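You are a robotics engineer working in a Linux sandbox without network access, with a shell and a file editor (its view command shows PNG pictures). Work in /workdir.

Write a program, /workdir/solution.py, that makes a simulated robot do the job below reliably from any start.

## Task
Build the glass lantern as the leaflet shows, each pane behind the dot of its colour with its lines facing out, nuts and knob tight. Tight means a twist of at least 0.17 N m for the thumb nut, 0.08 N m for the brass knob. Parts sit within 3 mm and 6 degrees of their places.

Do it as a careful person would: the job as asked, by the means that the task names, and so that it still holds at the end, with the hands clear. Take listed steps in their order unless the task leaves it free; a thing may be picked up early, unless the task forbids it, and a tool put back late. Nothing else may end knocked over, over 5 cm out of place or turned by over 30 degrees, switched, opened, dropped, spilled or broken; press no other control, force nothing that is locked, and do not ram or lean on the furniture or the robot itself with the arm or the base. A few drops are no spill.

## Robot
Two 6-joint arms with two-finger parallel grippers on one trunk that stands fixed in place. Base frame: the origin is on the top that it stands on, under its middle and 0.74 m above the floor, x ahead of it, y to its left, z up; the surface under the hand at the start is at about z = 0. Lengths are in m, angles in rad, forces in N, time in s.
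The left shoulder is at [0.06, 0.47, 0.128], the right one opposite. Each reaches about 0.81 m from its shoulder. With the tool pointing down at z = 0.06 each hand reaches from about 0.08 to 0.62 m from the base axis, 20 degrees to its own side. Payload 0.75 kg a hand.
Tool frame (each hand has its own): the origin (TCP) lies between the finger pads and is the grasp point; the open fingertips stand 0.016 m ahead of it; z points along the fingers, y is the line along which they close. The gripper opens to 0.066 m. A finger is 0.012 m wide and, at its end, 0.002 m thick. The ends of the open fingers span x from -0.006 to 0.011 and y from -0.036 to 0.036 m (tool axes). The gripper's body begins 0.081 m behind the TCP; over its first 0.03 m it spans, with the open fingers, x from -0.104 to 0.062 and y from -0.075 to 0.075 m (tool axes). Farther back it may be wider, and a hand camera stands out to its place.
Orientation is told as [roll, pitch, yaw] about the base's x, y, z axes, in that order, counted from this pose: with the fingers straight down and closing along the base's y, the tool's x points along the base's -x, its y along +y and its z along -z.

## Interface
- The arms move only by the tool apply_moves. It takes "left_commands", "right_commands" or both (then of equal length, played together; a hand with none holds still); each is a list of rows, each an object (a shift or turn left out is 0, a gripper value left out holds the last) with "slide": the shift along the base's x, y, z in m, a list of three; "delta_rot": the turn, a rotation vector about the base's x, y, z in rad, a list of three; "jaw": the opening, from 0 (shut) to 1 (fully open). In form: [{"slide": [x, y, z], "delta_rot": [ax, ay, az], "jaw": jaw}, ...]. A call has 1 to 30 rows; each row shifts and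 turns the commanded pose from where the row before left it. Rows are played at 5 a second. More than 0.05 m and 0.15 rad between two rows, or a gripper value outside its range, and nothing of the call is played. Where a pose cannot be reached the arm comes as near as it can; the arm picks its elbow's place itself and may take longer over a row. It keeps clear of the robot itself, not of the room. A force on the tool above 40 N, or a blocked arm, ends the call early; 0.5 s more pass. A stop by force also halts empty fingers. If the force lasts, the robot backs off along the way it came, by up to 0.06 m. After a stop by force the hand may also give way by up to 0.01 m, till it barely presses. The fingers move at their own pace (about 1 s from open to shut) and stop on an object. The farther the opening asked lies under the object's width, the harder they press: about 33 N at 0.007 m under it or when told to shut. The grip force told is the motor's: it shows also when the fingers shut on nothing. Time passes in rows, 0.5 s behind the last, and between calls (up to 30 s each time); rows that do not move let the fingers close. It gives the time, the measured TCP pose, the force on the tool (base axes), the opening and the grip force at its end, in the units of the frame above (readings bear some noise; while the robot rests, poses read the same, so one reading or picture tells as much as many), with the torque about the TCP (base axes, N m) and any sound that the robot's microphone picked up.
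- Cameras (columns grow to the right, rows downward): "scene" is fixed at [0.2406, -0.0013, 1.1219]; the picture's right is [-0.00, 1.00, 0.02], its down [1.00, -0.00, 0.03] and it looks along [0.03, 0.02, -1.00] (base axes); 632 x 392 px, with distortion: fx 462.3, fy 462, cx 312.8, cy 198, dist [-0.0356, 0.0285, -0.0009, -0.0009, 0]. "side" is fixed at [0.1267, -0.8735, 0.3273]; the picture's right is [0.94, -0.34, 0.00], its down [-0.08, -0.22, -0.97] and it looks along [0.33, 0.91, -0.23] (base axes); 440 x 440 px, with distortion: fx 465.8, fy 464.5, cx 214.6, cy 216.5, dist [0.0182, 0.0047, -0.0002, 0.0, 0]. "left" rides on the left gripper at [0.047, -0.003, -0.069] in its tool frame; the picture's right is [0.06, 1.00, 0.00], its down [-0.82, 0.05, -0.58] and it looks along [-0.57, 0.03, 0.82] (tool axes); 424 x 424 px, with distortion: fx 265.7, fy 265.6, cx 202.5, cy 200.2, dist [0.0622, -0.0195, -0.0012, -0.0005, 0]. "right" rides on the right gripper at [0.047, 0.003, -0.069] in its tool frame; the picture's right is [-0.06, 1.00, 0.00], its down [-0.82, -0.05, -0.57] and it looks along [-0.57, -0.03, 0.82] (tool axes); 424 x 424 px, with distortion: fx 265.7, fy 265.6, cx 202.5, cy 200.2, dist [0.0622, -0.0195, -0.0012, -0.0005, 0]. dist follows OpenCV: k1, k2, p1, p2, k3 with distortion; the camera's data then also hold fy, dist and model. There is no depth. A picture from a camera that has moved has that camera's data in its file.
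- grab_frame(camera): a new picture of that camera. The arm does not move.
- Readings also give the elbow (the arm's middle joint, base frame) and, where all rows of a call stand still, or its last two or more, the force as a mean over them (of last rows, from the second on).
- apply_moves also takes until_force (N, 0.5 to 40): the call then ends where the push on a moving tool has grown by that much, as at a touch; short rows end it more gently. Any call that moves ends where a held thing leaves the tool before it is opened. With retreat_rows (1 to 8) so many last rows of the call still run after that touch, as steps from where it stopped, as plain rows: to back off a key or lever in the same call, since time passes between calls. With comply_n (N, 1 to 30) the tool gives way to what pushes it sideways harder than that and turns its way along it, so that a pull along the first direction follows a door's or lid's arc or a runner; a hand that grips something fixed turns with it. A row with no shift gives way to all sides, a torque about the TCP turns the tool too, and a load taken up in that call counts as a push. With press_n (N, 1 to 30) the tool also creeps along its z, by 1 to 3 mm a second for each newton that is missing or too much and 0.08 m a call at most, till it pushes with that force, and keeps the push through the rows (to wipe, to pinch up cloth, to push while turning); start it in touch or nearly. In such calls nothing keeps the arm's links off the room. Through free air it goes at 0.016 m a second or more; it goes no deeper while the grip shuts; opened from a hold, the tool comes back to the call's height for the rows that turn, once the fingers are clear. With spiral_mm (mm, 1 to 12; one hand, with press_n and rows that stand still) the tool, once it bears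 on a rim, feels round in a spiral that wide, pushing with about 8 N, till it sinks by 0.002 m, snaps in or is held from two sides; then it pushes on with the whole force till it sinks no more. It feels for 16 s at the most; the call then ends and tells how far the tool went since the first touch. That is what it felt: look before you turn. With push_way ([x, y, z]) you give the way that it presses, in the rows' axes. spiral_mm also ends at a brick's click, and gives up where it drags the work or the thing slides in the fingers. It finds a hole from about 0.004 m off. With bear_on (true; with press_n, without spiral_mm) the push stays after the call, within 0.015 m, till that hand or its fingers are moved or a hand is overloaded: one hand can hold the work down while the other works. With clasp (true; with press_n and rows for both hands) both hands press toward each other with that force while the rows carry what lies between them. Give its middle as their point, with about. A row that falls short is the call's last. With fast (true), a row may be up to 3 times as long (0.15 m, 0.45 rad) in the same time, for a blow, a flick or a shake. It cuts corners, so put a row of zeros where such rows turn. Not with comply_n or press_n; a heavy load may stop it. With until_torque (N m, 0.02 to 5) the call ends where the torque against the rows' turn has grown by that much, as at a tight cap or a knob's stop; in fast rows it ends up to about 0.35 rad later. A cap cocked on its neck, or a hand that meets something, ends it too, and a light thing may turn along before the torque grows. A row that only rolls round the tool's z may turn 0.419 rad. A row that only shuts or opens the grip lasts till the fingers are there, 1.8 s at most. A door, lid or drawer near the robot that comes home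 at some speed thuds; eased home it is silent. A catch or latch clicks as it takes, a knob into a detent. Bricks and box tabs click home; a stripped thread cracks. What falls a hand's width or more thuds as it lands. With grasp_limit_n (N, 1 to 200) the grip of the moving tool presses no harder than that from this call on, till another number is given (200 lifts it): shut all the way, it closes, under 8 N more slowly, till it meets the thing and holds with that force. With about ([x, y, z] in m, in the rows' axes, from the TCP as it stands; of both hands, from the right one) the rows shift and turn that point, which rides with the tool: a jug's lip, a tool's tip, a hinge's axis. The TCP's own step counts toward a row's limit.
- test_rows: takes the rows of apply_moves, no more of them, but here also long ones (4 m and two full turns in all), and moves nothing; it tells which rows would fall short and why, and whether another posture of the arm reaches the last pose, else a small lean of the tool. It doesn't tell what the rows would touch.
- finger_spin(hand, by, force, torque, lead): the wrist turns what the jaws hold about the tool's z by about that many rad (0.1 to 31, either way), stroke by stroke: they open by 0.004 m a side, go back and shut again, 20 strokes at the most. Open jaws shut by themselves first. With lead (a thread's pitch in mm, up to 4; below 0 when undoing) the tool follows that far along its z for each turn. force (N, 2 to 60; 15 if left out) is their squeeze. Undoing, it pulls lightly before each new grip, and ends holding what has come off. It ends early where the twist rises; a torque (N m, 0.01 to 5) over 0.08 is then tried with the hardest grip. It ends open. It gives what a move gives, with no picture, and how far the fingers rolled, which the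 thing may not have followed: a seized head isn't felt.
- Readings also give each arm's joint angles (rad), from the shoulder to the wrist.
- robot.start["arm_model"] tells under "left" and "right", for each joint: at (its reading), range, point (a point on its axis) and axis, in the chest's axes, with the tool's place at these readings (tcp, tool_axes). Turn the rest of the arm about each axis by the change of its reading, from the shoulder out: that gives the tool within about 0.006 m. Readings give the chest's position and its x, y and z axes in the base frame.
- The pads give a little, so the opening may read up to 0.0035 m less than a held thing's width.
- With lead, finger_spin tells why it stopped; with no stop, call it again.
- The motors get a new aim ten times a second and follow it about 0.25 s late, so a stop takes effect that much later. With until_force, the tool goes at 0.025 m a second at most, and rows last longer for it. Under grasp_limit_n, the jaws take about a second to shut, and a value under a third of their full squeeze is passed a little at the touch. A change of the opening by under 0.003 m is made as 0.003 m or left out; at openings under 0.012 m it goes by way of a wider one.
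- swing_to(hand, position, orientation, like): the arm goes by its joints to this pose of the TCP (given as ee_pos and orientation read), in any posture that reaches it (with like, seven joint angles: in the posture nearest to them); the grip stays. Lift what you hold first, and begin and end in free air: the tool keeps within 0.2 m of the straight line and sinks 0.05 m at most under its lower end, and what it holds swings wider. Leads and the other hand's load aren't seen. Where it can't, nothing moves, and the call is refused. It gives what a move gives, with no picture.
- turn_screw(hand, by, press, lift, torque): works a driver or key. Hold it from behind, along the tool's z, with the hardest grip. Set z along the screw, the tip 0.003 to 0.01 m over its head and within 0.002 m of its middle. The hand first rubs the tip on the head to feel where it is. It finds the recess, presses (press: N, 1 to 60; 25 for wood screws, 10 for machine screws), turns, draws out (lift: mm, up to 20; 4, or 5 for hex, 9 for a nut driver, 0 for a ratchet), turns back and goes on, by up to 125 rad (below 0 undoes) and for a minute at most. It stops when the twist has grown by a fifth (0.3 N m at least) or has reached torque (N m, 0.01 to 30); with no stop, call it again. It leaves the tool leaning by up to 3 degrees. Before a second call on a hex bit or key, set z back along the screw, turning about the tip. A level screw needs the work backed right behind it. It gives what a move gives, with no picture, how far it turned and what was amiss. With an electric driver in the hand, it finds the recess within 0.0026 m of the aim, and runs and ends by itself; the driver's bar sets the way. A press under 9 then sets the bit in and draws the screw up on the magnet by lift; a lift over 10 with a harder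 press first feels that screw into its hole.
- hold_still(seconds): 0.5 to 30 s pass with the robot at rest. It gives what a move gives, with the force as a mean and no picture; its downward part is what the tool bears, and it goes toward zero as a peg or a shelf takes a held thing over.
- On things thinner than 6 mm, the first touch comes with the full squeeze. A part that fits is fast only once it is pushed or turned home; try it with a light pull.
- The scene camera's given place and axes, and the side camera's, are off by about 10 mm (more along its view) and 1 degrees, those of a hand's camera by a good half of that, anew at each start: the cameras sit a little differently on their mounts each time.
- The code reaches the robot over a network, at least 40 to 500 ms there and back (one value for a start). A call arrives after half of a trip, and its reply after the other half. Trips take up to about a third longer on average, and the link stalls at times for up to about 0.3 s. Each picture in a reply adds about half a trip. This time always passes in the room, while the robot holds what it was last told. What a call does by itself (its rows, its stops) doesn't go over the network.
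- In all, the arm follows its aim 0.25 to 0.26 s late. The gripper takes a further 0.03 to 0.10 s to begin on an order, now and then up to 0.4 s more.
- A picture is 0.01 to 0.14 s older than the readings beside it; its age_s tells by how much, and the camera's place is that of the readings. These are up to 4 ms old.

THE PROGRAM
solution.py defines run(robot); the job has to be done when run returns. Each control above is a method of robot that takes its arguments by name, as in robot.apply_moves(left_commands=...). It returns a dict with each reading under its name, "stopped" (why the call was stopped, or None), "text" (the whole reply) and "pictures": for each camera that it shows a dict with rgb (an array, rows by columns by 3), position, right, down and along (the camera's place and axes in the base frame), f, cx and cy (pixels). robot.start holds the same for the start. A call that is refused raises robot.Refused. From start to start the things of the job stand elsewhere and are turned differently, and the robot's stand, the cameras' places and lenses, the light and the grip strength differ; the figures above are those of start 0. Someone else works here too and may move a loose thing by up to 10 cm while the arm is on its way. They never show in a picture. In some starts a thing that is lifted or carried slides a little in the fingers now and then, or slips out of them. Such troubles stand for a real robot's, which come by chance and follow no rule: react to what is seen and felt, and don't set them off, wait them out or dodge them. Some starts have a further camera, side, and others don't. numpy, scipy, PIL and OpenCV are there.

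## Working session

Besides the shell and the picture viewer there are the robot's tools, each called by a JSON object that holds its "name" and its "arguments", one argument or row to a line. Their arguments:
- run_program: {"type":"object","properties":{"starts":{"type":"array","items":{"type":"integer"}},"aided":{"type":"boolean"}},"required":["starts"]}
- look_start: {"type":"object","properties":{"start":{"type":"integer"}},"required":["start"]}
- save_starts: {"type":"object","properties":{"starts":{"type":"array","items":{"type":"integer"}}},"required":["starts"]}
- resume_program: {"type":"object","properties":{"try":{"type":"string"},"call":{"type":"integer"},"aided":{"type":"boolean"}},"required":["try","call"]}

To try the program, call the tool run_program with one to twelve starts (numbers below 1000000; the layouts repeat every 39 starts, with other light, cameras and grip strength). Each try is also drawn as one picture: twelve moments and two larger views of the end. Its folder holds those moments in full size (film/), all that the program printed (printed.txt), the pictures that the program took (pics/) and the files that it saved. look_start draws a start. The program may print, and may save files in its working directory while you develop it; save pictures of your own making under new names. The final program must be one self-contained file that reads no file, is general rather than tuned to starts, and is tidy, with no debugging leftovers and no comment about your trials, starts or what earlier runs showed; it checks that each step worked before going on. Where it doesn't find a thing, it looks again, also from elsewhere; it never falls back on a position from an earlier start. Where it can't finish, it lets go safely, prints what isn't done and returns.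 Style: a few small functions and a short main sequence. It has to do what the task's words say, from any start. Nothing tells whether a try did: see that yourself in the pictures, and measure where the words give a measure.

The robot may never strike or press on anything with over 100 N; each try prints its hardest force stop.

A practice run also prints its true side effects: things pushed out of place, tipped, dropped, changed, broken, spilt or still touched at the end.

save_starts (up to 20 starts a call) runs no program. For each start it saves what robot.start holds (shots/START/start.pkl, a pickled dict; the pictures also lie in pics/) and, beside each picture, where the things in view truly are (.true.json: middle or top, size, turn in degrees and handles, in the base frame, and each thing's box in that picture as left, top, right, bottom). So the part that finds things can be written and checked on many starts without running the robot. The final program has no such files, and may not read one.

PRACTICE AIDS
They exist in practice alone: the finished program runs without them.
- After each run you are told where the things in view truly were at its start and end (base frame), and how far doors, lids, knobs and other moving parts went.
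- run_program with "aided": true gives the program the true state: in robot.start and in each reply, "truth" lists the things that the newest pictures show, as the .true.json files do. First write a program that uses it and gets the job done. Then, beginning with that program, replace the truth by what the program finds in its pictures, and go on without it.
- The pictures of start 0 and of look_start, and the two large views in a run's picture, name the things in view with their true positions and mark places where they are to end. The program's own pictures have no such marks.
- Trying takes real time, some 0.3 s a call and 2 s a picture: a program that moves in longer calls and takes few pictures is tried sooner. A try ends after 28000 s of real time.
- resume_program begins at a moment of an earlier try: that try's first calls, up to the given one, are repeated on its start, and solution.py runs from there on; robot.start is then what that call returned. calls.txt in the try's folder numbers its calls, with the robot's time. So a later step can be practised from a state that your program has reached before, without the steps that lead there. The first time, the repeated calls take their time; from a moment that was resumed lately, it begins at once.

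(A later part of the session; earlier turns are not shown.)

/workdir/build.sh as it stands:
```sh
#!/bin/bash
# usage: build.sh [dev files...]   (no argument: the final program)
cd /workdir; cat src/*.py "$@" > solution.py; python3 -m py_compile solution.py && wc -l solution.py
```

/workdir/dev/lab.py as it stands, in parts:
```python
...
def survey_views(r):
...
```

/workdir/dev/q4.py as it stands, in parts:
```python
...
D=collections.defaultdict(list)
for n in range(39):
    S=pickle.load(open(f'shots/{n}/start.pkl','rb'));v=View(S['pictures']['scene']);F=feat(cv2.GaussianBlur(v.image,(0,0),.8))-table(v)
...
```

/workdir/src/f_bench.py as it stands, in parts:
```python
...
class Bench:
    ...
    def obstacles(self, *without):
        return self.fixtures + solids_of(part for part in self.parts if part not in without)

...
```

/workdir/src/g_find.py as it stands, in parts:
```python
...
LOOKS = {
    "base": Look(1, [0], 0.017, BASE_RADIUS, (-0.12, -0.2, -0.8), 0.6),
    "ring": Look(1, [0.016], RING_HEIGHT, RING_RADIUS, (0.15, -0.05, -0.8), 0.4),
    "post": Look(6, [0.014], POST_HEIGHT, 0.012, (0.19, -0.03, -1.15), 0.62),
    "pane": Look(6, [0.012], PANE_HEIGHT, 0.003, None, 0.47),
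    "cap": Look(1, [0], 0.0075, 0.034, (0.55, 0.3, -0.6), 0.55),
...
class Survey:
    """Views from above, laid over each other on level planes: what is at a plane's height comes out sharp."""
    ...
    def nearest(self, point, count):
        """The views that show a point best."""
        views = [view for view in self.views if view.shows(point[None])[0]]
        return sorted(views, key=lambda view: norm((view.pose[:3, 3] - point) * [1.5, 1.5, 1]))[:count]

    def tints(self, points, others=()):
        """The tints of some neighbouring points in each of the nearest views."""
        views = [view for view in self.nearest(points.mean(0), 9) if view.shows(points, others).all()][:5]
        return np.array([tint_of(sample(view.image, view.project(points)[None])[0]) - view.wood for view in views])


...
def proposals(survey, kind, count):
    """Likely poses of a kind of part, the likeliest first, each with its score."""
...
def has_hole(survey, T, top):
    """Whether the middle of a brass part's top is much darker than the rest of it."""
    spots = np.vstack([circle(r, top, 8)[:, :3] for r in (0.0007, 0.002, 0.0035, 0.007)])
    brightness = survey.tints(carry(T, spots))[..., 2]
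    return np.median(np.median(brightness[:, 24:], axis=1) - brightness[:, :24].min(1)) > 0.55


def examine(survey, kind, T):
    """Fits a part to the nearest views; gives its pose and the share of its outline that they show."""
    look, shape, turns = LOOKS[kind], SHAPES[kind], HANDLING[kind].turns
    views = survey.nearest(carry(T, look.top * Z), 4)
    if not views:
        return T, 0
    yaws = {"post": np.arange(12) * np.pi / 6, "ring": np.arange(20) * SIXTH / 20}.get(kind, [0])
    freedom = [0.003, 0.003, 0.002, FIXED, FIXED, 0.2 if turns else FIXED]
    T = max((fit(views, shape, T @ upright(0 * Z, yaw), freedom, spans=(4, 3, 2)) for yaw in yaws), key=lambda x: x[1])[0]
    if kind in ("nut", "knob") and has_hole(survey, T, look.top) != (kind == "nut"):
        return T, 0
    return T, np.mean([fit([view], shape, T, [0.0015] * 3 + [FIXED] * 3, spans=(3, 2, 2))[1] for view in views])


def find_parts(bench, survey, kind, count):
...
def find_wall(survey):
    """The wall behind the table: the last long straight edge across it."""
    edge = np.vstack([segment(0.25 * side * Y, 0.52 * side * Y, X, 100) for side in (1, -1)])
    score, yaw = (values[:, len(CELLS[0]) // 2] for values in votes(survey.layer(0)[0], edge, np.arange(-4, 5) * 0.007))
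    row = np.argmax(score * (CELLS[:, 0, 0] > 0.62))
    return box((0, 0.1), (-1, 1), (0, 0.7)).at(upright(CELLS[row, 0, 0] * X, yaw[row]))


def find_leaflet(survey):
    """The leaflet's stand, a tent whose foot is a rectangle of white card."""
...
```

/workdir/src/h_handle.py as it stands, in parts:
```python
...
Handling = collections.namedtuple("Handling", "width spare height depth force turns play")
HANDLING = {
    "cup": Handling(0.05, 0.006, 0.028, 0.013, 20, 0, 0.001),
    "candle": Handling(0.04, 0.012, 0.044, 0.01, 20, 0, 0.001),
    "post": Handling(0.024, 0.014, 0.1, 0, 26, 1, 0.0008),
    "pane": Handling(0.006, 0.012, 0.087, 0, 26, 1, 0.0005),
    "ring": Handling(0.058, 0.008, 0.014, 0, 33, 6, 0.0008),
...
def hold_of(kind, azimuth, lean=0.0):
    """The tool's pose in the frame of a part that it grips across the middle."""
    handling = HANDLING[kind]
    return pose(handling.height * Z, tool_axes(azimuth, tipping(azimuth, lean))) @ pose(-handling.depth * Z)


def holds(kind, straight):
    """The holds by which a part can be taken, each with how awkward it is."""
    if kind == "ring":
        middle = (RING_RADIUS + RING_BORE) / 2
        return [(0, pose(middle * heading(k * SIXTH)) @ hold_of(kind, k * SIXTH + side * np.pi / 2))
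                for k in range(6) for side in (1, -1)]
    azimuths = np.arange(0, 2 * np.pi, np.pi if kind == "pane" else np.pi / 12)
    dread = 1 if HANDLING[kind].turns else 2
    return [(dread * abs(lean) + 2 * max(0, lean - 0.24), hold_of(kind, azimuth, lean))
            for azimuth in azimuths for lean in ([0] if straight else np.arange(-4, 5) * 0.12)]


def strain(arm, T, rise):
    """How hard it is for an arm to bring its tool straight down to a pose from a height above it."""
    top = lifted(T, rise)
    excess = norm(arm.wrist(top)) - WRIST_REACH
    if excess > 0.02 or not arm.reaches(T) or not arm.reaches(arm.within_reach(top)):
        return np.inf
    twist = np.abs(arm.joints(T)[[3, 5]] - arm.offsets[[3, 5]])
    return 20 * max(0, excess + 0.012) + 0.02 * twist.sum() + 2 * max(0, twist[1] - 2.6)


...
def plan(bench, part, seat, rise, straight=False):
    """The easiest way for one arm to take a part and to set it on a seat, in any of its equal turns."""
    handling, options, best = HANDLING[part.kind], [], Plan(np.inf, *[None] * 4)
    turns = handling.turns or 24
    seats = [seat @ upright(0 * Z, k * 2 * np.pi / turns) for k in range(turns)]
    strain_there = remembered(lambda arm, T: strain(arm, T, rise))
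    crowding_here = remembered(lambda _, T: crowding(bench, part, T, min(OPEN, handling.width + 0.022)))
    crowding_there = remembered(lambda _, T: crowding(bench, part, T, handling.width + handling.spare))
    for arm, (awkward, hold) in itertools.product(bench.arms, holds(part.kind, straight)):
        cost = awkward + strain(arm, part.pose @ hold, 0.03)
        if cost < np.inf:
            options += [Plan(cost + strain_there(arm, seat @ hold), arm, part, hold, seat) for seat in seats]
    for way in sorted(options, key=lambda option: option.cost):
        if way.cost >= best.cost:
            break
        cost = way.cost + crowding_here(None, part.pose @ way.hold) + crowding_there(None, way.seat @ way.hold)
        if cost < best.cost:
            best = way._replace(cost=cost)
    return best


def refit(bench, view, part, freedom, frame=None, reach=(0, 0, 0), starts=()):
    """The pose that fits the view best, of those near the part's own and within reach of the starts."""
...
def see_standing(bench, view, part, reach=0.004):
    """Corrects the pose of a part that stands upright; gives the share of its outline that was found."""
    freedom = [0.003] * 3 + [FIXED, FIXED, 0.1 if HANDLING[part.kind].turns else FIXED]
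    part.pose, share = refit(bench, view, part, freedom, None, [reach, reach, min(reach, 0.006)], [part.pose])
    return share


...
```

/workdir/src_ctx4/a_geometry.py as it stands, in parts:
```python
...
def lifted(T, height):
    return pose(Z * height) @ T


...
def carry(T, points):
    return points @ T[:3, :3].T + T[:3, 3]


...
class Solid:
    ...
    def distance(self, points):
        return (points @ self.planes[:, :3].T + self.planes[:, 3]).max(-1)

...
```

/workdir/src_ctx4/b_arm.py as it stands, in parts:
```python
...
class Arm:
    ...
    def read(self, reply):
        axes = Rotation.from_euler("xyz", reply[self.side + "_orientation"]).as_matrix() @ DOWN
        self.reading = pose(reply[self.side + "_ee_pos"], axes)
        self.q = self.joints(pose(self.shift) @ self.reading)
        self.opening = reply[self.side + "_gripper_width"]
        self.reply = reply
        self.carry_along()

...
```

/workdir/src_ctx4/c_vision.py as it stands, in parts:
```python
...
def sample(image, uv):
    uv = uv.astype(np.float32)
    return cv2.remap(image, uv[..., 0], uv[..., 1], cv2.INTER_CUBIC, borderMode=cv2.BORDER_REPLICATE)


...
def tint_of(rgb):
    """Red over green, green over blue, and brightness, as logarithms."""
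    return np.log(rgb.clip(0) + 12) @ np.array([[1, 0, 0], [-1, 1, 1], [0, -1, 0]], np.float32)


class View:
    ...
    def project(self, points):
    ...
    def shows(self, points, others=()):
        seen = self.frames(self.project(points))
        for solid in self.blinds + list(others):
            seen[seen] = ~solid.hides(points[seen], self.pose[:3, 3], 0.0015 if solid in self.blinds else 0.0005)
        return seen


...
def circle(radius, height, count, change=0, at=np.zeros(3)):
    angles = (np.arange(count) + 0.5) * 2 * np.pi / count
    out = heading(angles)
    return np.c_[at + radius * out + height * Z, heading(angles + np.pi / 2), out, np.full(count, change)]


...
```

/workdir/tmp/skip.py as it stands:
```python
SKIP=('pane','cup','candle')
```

```bash
cd /workdir && python3 - <<'E'
def sub(f,a,b):
    s=open(f).read(); assert s.count(a)==1,(f,a,s.count(a)); open(f,'w').write(s.replace(a,b))
f='src/h_handle.py'
sub(f,'"pane": Handling(0.006, 0.012, 0.087,','"pane": Handling(0.006, 0.012, 0.091,')
sub(f,'''    azimuths = np.arange(0, 2 * np.pi, np.pi if kind == "pane" else np.pi / 12)
    dread = 1 if HANDLING[kind].turns else 2
    return [(dread * abs(lean) + 2 * max(0, lean - 0.24), hold_of(kind, azimuth, lean))
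            for azimuth in azimuths for lean in ([0] if straight else np.arange(-4, 5) * 0.12)]
''','''    azimuths, drops = ((0, np.pi), (0, 0.006, 0.012)) if kind == "pane" else (np.arange(24) * np.pi / 12, (0,))
    leans, dread = (0,) if straight else np.arange(-4, 5) * 0.12, 1 if HANDLING[kind].turns else 2
    return [(dread * abs(lean) + 2 * max(0, lean - 0.24), lifted(hold_of(kind, azimuth, lean), -drop))
            for azimuth, lean, drop in itertools.product(azimuths, leans, drops)]
''')
sub(f,'''def strain(arm, T, rise):
    """How hard it is for an arm to bring its tool straight down to a pose from a height above it."""''','''def strain(arm, T, rise, slack=0.02):
    """How hard it is for an arm to bring its tool down to a pose from above, where it may fall short by the slack."""''')
sub(f,'if excess > 0.02 or','if excess > slack or')
sub(f,'strain(arm, T, rise))','strain(arm, T, rise, 0.002 if straight else 0.03))')
E
./build.sh dev/hooks.py tmp/skip.py dev/dev.py
sed -i 's/for n in range(39):/for n in (4,27,36,34):/' tmp/a.py; ./py tmp/a.py; cp tmp/a.py dev/lanes.py
cat > tmp/a.py <<'E'
from dev.lab import *
for d,kinds in [('021_start27',['cup']),('021_start4',['cup']),('021_start25',['cup']),('021_start16',['cup']),('021_start1',['cup','nut']),('023_start22',['cup','nut'])]:
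    r=Run(d); b,V=survey_views(r); S=Survey(V['survey']); print('==',d)
    b.walls=[find_wall(S),find_leaflet(S)]
    for kind in kinds:
        look=LOOKS[kind]
        for score,T in proposals(S,kind,3*look.count+6):
            top=carry(T,look.top*Z)
            if min(o.distance(top) for o in b.obstacles())<.004: continue
            T2,share=examine(S,kind,T)
            tint=np.median(S.tints(carry(T,circle(.6*look.radius,look.top,12)[:,:3])),axis=(0,1)) if S.nearest(top,1) else 0
            print(kind,'%.2f'%score,(T2[:3,3]*1e3).round(),'%.2f'%share,np.round(tint,2))
E
./py tmp/a.py
```

```text
1719 solution.py
4 6 [0.395 0.058] -> [0.18  0.014] d 0.471 0.499 room 0.005 0.3/1.8 0.3/inf 0.3/inf 0.3/1.8 0.3/1.6 0.4/1.6 
27 6 [0.281 0.059] -> [0.18  0.004] d 0.481 0.489 room 0.005 0.4/1.5 0.4/1.6 0.4/1.6 0.4/1.4 0.5/1.3 0.5/1.3 
36 6 [0.3  0.05] -> [0.18  0.016] d 0.470 0.500 room 0.005 0.3/1.7 0.3/1.7 0.3/1.7 0.3/1.7 0.3/1.7 0.3/1.6 
34 6 [0.359 0.026] -> [ 0.18  -0.004] d 0.489 0.481 room 0.005 0.6/1.3 0.6/1.3 0.6/1.3 0.5/1.2 0.6/1.2 0.7/1.2 
== 021_start27
cup 0.38 [288.  57.  -2.] 0.49 [-0.12 -0.28 -0.74]
cup 0.32 [ 518. -254.   -0.] 0.43 [-0.05 -0.07 -0.21]
cup 0.25 [ 326. -189.   -0.] 0.25 [-0.11 -0.16  0.23]
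cup 0.16 [471. 443.   3.] 0.42 [ 0.1   0.03 -0.44]
cup 0.14 [314. 537.   1.] 0.55 [-0.63  0.15 -0.68]
cup 0.14 [693. 174.   1.] 0.26 [-0.08 -0.2   0.08]
== 021_start4
cup 0.42 [163.  75.  -1.] 0.49 [-0.06 -0.12 -0.17]
cup 0.38 [391.  63.   1.] 0.50 [-0.13 -0.28 -0.91]
cup 0.27 [ 446. -300.    2.] 0.25 [-0.1  -0.17  0.23]
cup 0.17 [348. 541.  -4.] 0.49 [-0.72  0.18 -0.58]
cup 0.17 [522. 437.  -0.] 0.36 [ 0.14  0.02 -0.61]
cup 0.15 [ 225. -570.   -1.] 0.30 [-0.03 -0.17 -1.21]
== 021_start25
cup 0.44 [ 108. -269.   -0.] 0.66 [-0.05 -0.09 -0.26]
cup 0.38 [389.  54.  -1.] 0.49 [-0.13 -0.28 -0.88]
cup 0.18 [246.   2.   3.] 0.26 [-0.12 -0.17  0.19]
cup 0.11 [725.  46.  -2.] 0.33 [-0.1  -0.18  0.1 ]
== 021_start16
cup 0.40 [124. -77.  -1.] 0.57 [-0.07 -0.13 -0.12]
cup 0.37 [ 301. -450.    1.] 0.28 [-0.09 -0.16  0.07]
cup 0.37 [342.  40.  -0.] 0.53 [-0.12 -0.26 -0.81]
cup 0.16 [ 740. -124.    1.] 0.34 [-0.08 -0.19 -0.42]
cup 0.14 [714. -64.  -2.] 0.25 [-0.1  -0.2   0.09]
== 021_start1
cup 0.39 [454. 141.  -3.] 0.50 [-0.06 -0.06 -0.15]
cup 0.34 [267. -12.  -1.] 0.45 [-0.14 -0.29 -0.75]
cup 0.22 [ 402. -401.   -1.] 0.22 [-0.1  -0.17  0.23]
cup 0.22 [ 382. -410.   -1.] 0.17 [-0.   -0.03 -0.12]
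cup 0.15 [ 219. -618.    2.] 0.27 [ 0.01 -0.06 -1.3 ]
nut 0.60 [202.  33.  17.] 0.00 [-0.02  0.42  0.03]
nut 0.52 [241. 337.  14.] 0.88 [ 0.08  0.75 -0.09]
nut 0.51 [242. 337.  -0.] 0.88 [ 0.04  0.61 -0.02]
nut 0.49 [ 448. -242.   10.] 0.00 [ 0.2   0.8  -0.57]
nut 0.48 [ 446. -241.   -0.] 0.00 [ 0.18  0.78 -0.47]
nut 0.48 [244. 230.  13.] 0.98 [ 0.1   0.72 -0.24]
nut 0.47 [247. 289.  12.] 0.82 [ 0.16  0.61 -0.49]
nut 0.44 [248. 288.   2.] 0.92 [ 0.08  0.32 -0.16]
nut 0.42 [243. 230.  -0.] 0.00 [ 0.1   0.61 -0.22]
nut 0.36 [271.  69.  15.] 0.00 [ 0.21  0.25 -0.28]
nut 0.36 [194. -49.  14.] 0.00 [-0.17  0.29 -0.05]
nut 0.33 [  65. -177.   -0.] 0.00 [ 0.18  0.18 -0.09]
== 023_start22
cup 0.43 [191.  -4.   2.] 0.46 [-0.1  -0.27 -0.92]
cup 0.40 [352. 492.   0.] 0.54 [-0.35  0.12 -0.54]
cup 0.34 [ 547. -464.    0.] 0.51 [-0.04 -0.07 -0.2 ]
cup 0.18 [ 459. -178.    2.] 0.24 [-0.13 -0.2   0.14]
nut 0.67 [183. 277.  13.] 0.86 [-0.02  0.28  0.06]
nut 0.65 [185. 329.  12.] 0.86 [-0.    0.3  -0.03]
nut 0.63 [395. 162.  -1.] 0.92 [ 0.06  0.41 -0.16]
nut 0.60 [204. -84.  15.] 0.00 [-0.03  0.36  0.02]
nut 0.55 [ 562. -300.   12.] 0.00 [ 0.21  0.98 -0.58]
nut 0.48 [186. 328.   6.] 0.82 [ 0.04  0.27 -0.06]
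nut 0.47 [184. 275.   6.] 0.75 [-0.    0.31  0.02]
nut 0.44 [129. -56.  14.] 0.00 [ 0.02  0.1  -0.07]
nut 0.42 [ 563. -300.   -1.] 0.00 [ 0.24  0.94 -0.63]
nut 0.28 [ 174. -196.   -1.] 0.00 [ 0.17  0.21 -0.27]
nut 0.27 [268. -37.  18.] 0.00 [-0.17  0.25 -0.03]
nut 0.27 [392. 162.  13.] 0.00 [ 0.03  0.29 -0.13]
nut 0.22 [118.  28.  13.] 0.00 [ 0.12  0.   -0.23]
```

```bash
cd /workdir && python3 - <<'E'
def sub(f,a,b):
    s=open(f).read(); assert s.count(a)==1,(f,a,s.count(a)); open(f,'w').write(s.replace(a,b))
f='src/g_find.py'
sub(f,'''    if kind in ("nut", "knob") and has_hole(survey, T, look.top) != (kind == "nut"):
        return T, 0
''','''    if kind in ("nut", "knob") and has_hole(survey, T, look.top) != (kind == "nut"):
        return T, 0
    if kind == "cup" and not is_clear(survey, T, look.top):
        return T, 0
''')
sub(f,'''def examine(''','''def is_clear(survey, T, top):
    """Whether the wood's own colour shows through a part."""
    red, _, bright = np.median(survey.tints(carry(T, circle(0.014, top, 12)[:, :3])), axis=(0, 1))
    return -0.2 < red < 0.06 and bright > -0.6


def examine(''')
sub(f,'''        views = [view for view in self.nearest(points.mean(0), 9) if view.shows(points, others).all()][:5]
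        return np.array([tint_of(sample(view.image, view.project(points)[None])[0]) - view.wood for view in views])''',
'''        views = [view for view in self.nearest(points.mean(0), 9) if view.shows(points).all()][:5]
        return np.array([tint_of(sample(view.image, view.project(points)[None])[0]) - view.wood for view in views]
                        or [0 * points])''')
sub(f,'def tints(self, points, others=()):','def tints(self, points):')
sub('src/h_handle.py','''    part.pose, share = refit(bench, view, part, freedom, None, [reach, reach, min(reach, 0.006)], [part.pose])''',
'''    rise = min(reach, 0.006 + np.ptp(LOOKS[part.kind].levels))
    part.pose, share = refit(bench, view, part, freedom, None, [reach, reach, rise], [part.pose])''')
s=open('src/h_handle.py').read().replace('    rise = min(reach, 0.006 + np.ptp','    upward = min(reach, 0.006 + np.ptp').replace('[reach, reach, rise], [part','[reach, reach, upward], [part');open('src/h_handle.py','w').write(s)
E
./build.sh dev/hooks.py tmp/skip.py dev/dev.py
```

```text
1729 solution.py
```

{"name": "run_program", "arguments": {
  "starts": [7,2,25,4]
}}

```text
start 7: the program ran to its end; ended at 1829 s after 815 calls; force stops 0; side effects: lantern nut is still touched; picture: runs/024_start7/film.png
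truly, at the start (base frame, m): slate lantern base middle [0.198, -0.024, 0.072], turned -84.0 degrees; grooved post middle [0.219, 0.276, 0.067], turned 29.0 degrees; grooved post middle [0.25, 0.219, 0.067], turned 29.0 degrees; grooved post middle [0.281, 0.162, 0.067], turned 29.0 degrees; grooved post middle [0.272, 0.305, 0.067], turned 29.0 degrees; grooved post middle [0.303, 0.248, 0.067], turned 29.0 degrees; grooved post middle [0.334, 0.191, 0.067], turned 29.0 degrees; red pane middle [0.211, -0.326, 0.062], turned -166.0 degrees; orange pane middle [0.181, -0.21, 0.062], turned -166.0 degrees; yellow pane middle [0.23, -0.404, 0.062], turned -166.0 degrees; green pane middle [0.191, -0.248, 0.062], turned -166.0 degrees; blue pane middle [0.221, -0.365, 0.062], turned -166.0 degrees; purple pane middle [0.201, -0.287, 0.062], turned -166.0 degrees; glass candle cup middle [0.432, 0.037, 0.016], turned 122.0 degrees; votive candle middle [0.599, -0.449, 0.025], turned -63.0 degrees; top ring middle [0.558, 0.256, 0.02], turned -96.0 degrees
truly, at the end (base frame, m): slate lantern base middle [0.134, -0.051, 0.072], turned -85.0 degrees; grooved post middle [0.14, -0.123, 0.073], turned -86.0 degrees; grooved post middle [0.075, -0.093, 0.073], turned -144.0 degrees; grooved post middle [0.069, -0.021, 0.073], turned 154.0 degrees; grooved post middle [0.2, -0.082, 0.073], turned -27.0 degrees; grooved post middle [0.194, -0.01, 0.073], turned 35.0 degrees; grooved post middle [0.128, 0.021, 0.073], turned 94.0 degrees; red pane middle [0.211, -0.326, 0.062], turned -166.0 degrees; orange pane middle [0.181, -0.21, 0.062], turned -166.0 degrees; yellow pane middle [0.23, -0.404, 0.062], turned -166.0 degrees; green pane middle [0.191, -0.248, 0.062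], turned -166.0 degrees; blue pane middle [0.221, -0.365, 0.062], turned -166.0 degrees; purple pane middle [0.201, -0.287, 0.062], turned -166.0 degrees; glass candle cup middle [0.432, 0.037, 0.016], turned 122.0 degrees; votive candle middle [0.599, -0.449, 0.025], turned -63.0 degrees; top ring middle [0.135, -0.051, 0.13], turned 155.0 degrees
9 tcp [ 2.5  4.4 17.1] torque [0.23, -0.03, 0.04] [-1.2  3.7  3.6] 0.0224
  808 fit held/screw_on nut 0.75 n28 -0.4 0.1 1.6 0.4 0.3 0.0
  812 fit lantern/locate ring 0.12 n46 -0.6 -0.1 -0.0 -0.0 0.0 -0.0
  812 fit standing/screw_on nut 0.70 n51 -0.0 1.2 -0.8 -0.0 0.0 -0.0
  814 fit standing/close_in nut 0.78 n51 0.2 -0.2 -0.1 0.0 -0.0 -0.0
Trouble: the thumb nut 1 does not get tight
Traceback (most recent call last):
  File "solution.py", line 1566, in persist
    return step(bench, *arguments)
  File "solution.py", line 1721, in install
    print('%d ----' % CALLS[0], seat.name); _install(bench, seat)
                                            ~~~~~~~~^^^^^^^^^^^^^
  File "solution.py", line 1549, in install
    (screw_on if seat.torque else insert)(bench, arm, seat)
    ~~~~~~~~~~~~~~~~~~~~~~~~~~~~~~~~~~~~~^^^^^^^^^^^^^^^^^^
  File "solution.py", line 1542, in screw_on
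    raise Trouble("the %s does not get tight" % seat.name)
<run_path>.Trouble: the thumb nut 1 does not get tight

start 2: the program ran to its end; ended at 1948 s after 887 calls; force stops 0; side effects: none; picture: runs/024_start2/film.png
truly, at the start (base frame, m): slate lantern base middle [0.374, 0.027, 0.072], turned 104.0 degrees; grooved post middle [0.268, 0.34, 0.067], turned 9.0 degrees; grooved post middle [0.277, 0.276, 0.067], turned 9.0 degrees; grooved post middle [0.287, 0.212, 0.067], turned 9.0 degrees; grooved post middle [0.327, 0.35, 0.067], turned 9.0 degrees; grooved post middle [0.337, 0.285, 0.067], turned 9.0 degrees; grooved post middle [0.346, 0.221, 0.067], turned 9.0 degrees; red pane middle [0.302, -0.329, 0.062], turned 163.0 degrees; orange pane middle [0.338, -0.214, 0.062], turned 163.0 degrees; yellow pane middle [0.279, -0.405, 0.062], turned 163.0 degrees; green pane middle [0.326, -0.253, 0.062], turned 163.0 degrees; blue pane middle [0.291, -0.367, 0.062], turned 163.0 degrees; purple pane middle [0.314, -0.291, 0.062], turned 163.0 degrees; glass candle cup middle [0.172, -0.188, 0.016], turned 38.0 degrees; votive candle middle [0.452, -0.258, 0.025], turned -65.0 degrees; top ring middle [0.528, 0.345, 0.02], turned -108.0 degrees
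truly, at the end (base frame, m): slate lantern base middle [0.227, -0.037, 0.072], turned 74.0 degrees; grooved post middle [0.158, -0.056, 0.073], turned -165.0 degrees; grooved post middle [0.177, 0.014, 0.073], turned 134.0 degrees; grooved post middle [0.247, 0.032, 0.073], turned 74.0 degrees; grooved post middle [0.277, -0.089, 0.073], turned -46.0 degrees; grooved post middle [0.207, -0.107, 0.073], turned -107.0 degrees; grooved post middle [0.297, -0.02, 0.073], turned 14.0 degrees; red pane middle [0.302, -0.329, 0.062], turned 163.0 degrees; orange pane middle [0.338, -0.214, 0.062], turned 163.0 degrees; yellow pane middle [0.279, -0.405, 0.062], turned 163.0 degrees; green pane middle [0.326, -0.253, 0.062], turned 163.0 degrees; blue pane middle [0.291, -0.367, 0.062], turned 163.0 degrees; purple pane middle [0.314, -0.291, 0.062], turned 163.0 degrees; glass candle cup middle [0.172, -0.188, 0.016], turned 38.0 degrees; votive candle middle [0.452, -0.258, 0.025], turned -65.0 degrees; top ring middle [0.228, -0.037, 0.13], turned -166.0 degrees
 0.0 -0.0 -0.0
  756 fit standing/close_in nut 0.43 n64 0.8 0.9 1.4 -0.0 -0.0 -0.0
  758 fit standing/close_in nut 0.45 n64 1.0 0.0 1.2 0.0 0.0 -0.0
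Trouble: the fingers missed the nut
824 STOCK {'nut': -1} 11s cap(480,-447,1) candle(454,-252,0) cup(173,-185,0) knob(502,-317,0)
824 ---- thumb nut 3
Trouble: no nut was found
887 STOCK {'nut': -1} 10s cap(480,-446,1) candle(454,-251,1) cup(174,-184,0) knob(502,-317,0)
887 ---- thumb nut 3
Trouble: no nut was found
Traceback (most recent call last):
  File "solution.py", line 1566, in persist
    return step(bench, *arguments)
  File "solution.py", line 1721, in install
    print('%d ----' % CALLS[0], seat.name); _install(bench, seat)
                                            ~~~~~~~~^^^^^^^^^^^^^
  File "solution.py", line 1547, in install
    arm, seat = fetch(bench, seat)
                ~~~~~^^^^^^^^^^^^^
  File "solution.py", line 1427, in fetch
    raise Trouble("no %s was found" % seat.kind)
<run_path>.Trouble: no nut was found

start 25: the program ran to its end; ended at 2313 s after 968 calls; force stops 0; side effects: lantern finial is still touched; picture: runs/024_start25/film.png
truly, at the start (base frame, m): slate lantern base middle [0.39, 0.049, 0.072], turned 93.0 degrees; grooved post middle [0.248, 0.349, 0.067], turned -21.0 degrees; grooved post middle [0.225, 0.288, 0.067], turned -21.0 degrees; grooved post middle [0.201, 0.228, 0.067], turned -21.0 degrees; grooved post middle [0.304, 0.327, 0.067], turned -21.0 degrees; grooved post middle [0.281, 0.267, 0.067], turned -21.0 degrees; grooved post middle [0.257, 0.206, 0.067], turned -21.0 degrees; red pane middle [0.319, -0.305, 0.062], turned 159.0 degrees; orange pane middle [0.362, -0.193, 0.062], turned 159.0 degrees; yellow pane middle [0.29, -0.38, 0.062], turned 159.0 degrees; green pane middle [0.347, -0.231, 0.062], turned 159.0 degrees; blue pane middle [0.304, -0.343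, 0.062], turned 159.0 degrees; purple pane middle [0.333, -0.268, 0.062], turned 159.0 degrees; glass candle cup middle [0.104, -0.271, 0.016], turned -53.0 degrees; votive candle middle [0.241, 0.0, 0.025], turned 1.0 degrees; top ring middle [0.512, 0.399, 0.02], turned -104.0 degrees
truly, at the end (base frame, m): slate lantern base middle [0.231, -0.046, 0.072], turned 86.0 degrees; grooved post middle [0.171, -0.006, 0.073], turned 145.0 degrees; grooved post middle [0.296, -0.015, 0.073], turned 26.0 degrees; grooved post middle [0.236, 0.025, 0.073], turned 85.0 degrees; grooved post middle [0.29, -0.087, 0.073], turned -35.0 degrees; grooved post middle [0.226, -0.118, 0.073], turned -95.0 degrees; grooved post middle [0.166, -0.078, 0.073], turned -154.0 degrees; red pane middle [0.319, -0.305, 0.062], turned 159.0 degrees; orange pane middle [0.362, -0.193, 0.062], turned 159.0 degrees; yellow pane middle [0.29, -0.38, 0.062], turned 159.0 degrees; green pane middle [0.347, -0.231, 0.062], turned 159.0 degrees; blue pane middle [0.304, -0.343, 0.062], turned 159.0 degrees; purple pane middle [0.333, -0.268, 0.062], turned 159.0 degrees; glass candle cup middle [0.104, -0.271, 0.016], turned -53.0 degrees; votive candle middle [0.142, 0.114, 0.025], turned -29.0 degrees; top ring middle [0.231, -0.046, 0.13], turned 146.0 degrees
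.5 -0.5 -0.0 -0.0
  963 fit lantern/locate ring 1.00 n77 -0.0 -0.0 -0.2 0.0 -0.0 -0.0
  963 fit standing/locate cap 0.96 n74 -1.2 -0.0 -0.2 -0.0 -0.0 0.0
  963 fit standing/screw_on knob 0.77 n54 -0.5 0.4 0.1 -0.0 0.0 -0.0
  965 fit standing/close_in knob 0.73 n56 0.3 0.4 0.7 -0.0 0.0 0.0
  967 fit standing/close_in knob 0.74 n56 0.5 0.1 0.6 0.0 0.0 0.0
Trouble: the knob does not get tight
Traceback (most recent call last):
  File "solution.py", line 1566, in persist
    return step(bench, *arguments)
  File "solution.py", line 1721, in install
    print('%d ----' % CALLS[0], seat.name); _install(bench, seat)
                                            ~~~~~~~~^^^^^^^^^^^^^
  File "solution.py", line 1549, in install
    (screw_on if seat.torque else insert)(bench, arm, seat)
    ~~~~~~~~~~~~~~~~~~~~~~~~~~~~~~~~~~~~~^^^^^^^^^^^^^^^^^^
  File "solution.py", line 1542, in screw_on
    raise Trouble("the %s does not get tight" % seat.name)
<run_path>.Trouble: the knob does not get tight

start 4: the program ran to its end; ended at 1676 s after 860 calls; force stops 0; side effects: none; picture: runs/024_start4/film.png
truly, at the start (base frame, m): slate lantern base middle [0.395, 0.058, 0.072], turned -108.0 degrees; grooved post middle [0.212, 0.365, 0.067], turned 5.0 degrees; grooved post middle [0.218, 0.3, 0.067], turned 5.0 degrees; grooved post middle [0.223, 0.235, 0.067], turned 5.0 degrees; grooved post middle [0.271, 0.37, 0.067], turned 5.0 degrees; grooved post middle [0.277, 0.305, 0.067], turned 5.0 degrees; grooved post middle [0.283, 0.24, 0.067], turned 5.0 degrees; red pane middle [0.178, -0.236, 0.062], turned 160.0 degrees; orange pane middle [0.219, -0.123, 0.062], turned 160.0 degrees; yellow pane middle [0.151, -0.311, 0.062], turned 160.0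 degrees; green pane middle [0.206, -0.161, 0.062], turned 160.0 degrees; blue pane middle [0.164, -0.274, 0.062], turned 160.0 degrees; purple pane middle [0.192, -0.199, 0.062], turned 160.0 degrees; glass candle cup middle [0.165, 0.074, 0.016], turned 27.0 degrees; votive candle middle [0.449, -0.302, 0.025], turned 121.0 degrees; top ring middle [0.531, 0.431, 0.02], turned -86.0 degrees
truly, at the end (base frame, m): slate lantern base middle [0.171, 0.016, 0.072], turned -106.0 degrees; grooved post middle [0.221, -0.035, 0.073], turned -46.0 degrees; grooved post middle [0.24, 0.034, 0.073], turned 14.0 degrees; grooved post middle [0.19, 0.086, 0.073], turned 75.0 degrees; grooved post middle [0.151, -0.053, 0.073], turned -106.0 degrees; grooved post middle [0.101, -0.002, 0.073], turned -166.0 degrees; grooved post middle [0.12, 0.068, 0.073], turned 134.0 degrees; red pane middle [0.178, -0.236, 0.062], turned 160.0 degrees; orange pane middle [0.219, -0.123, 0.062], turned 160.0 degrees; yellow pane middle [0.151, -0.311, 0.062], turned 160.0 degrees; green pane middle [0.206, -0.161, 0.062], turned 160.0 degrees; blue pane middle [0.164, -0.274, 0.062], turned 160.0 degrees; purple pane middle [0.192, -0.199, 0.062], turned 160.0 degrees; glass candle cup middle [0.399, 0.242, 0.016], turned 72.0 degrees; votive candle middle [0.449, -0.302, 0.025], turned 121.0 degrees; top ring middle [0.171, 0.017, 0.13], turned -166.0 degrees
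0.0 -0.0 0.0
  853 fit standing/close_in nut 0.93 n64 0.1 -0.2 -0.3 0.0 -0.0 -0.0
  855 fit standing/close_in nut 0.90 n64 0.0 0.0 -0.2 0.0 -0.0 -0.0
  857 fit standing/close_in nut 0.90 n64 0.3 -0.6 -1.7 -0.0 -0.0 -0.0
  859 fit standing/close_in nut 0.87 n64 0.2 0.0 0.3 -0.0 -0.0 -0.0
Trouble: the fingers missed the nut
Traceback (most recent call last):
  File "solution.py", line 1716, in shift_part
    p = part.pose[:2, 3].copy(); _shift(bench, part, *a); print('%d SHIFTED' % CALLS[0], part.kind, p.round(3), part.pose[:2, 3].round(3))
                                 ~~~~~~^^^^^^^^^^^^^^^^^
  File "solution.py", line 1233, in shift_part
    take(bench, way)
    ~~~~^^^^^^^^^^^^
  File "solution.py", line 1175, in take
    close_in(bench, arm, part, way.hold, (0.022, 0, 0, 0))
    ~~~~~~~~^^^^^^^^^^^^^^^^^^^^^^^^^^^^^^^^^^^^^^^^^^^^^^
  File "solution.py", line 1158, in close_in
    raise Trouble("the fingers missed the " + part.kind)
<run_path>.Trouble: the fingers missed the nut
```

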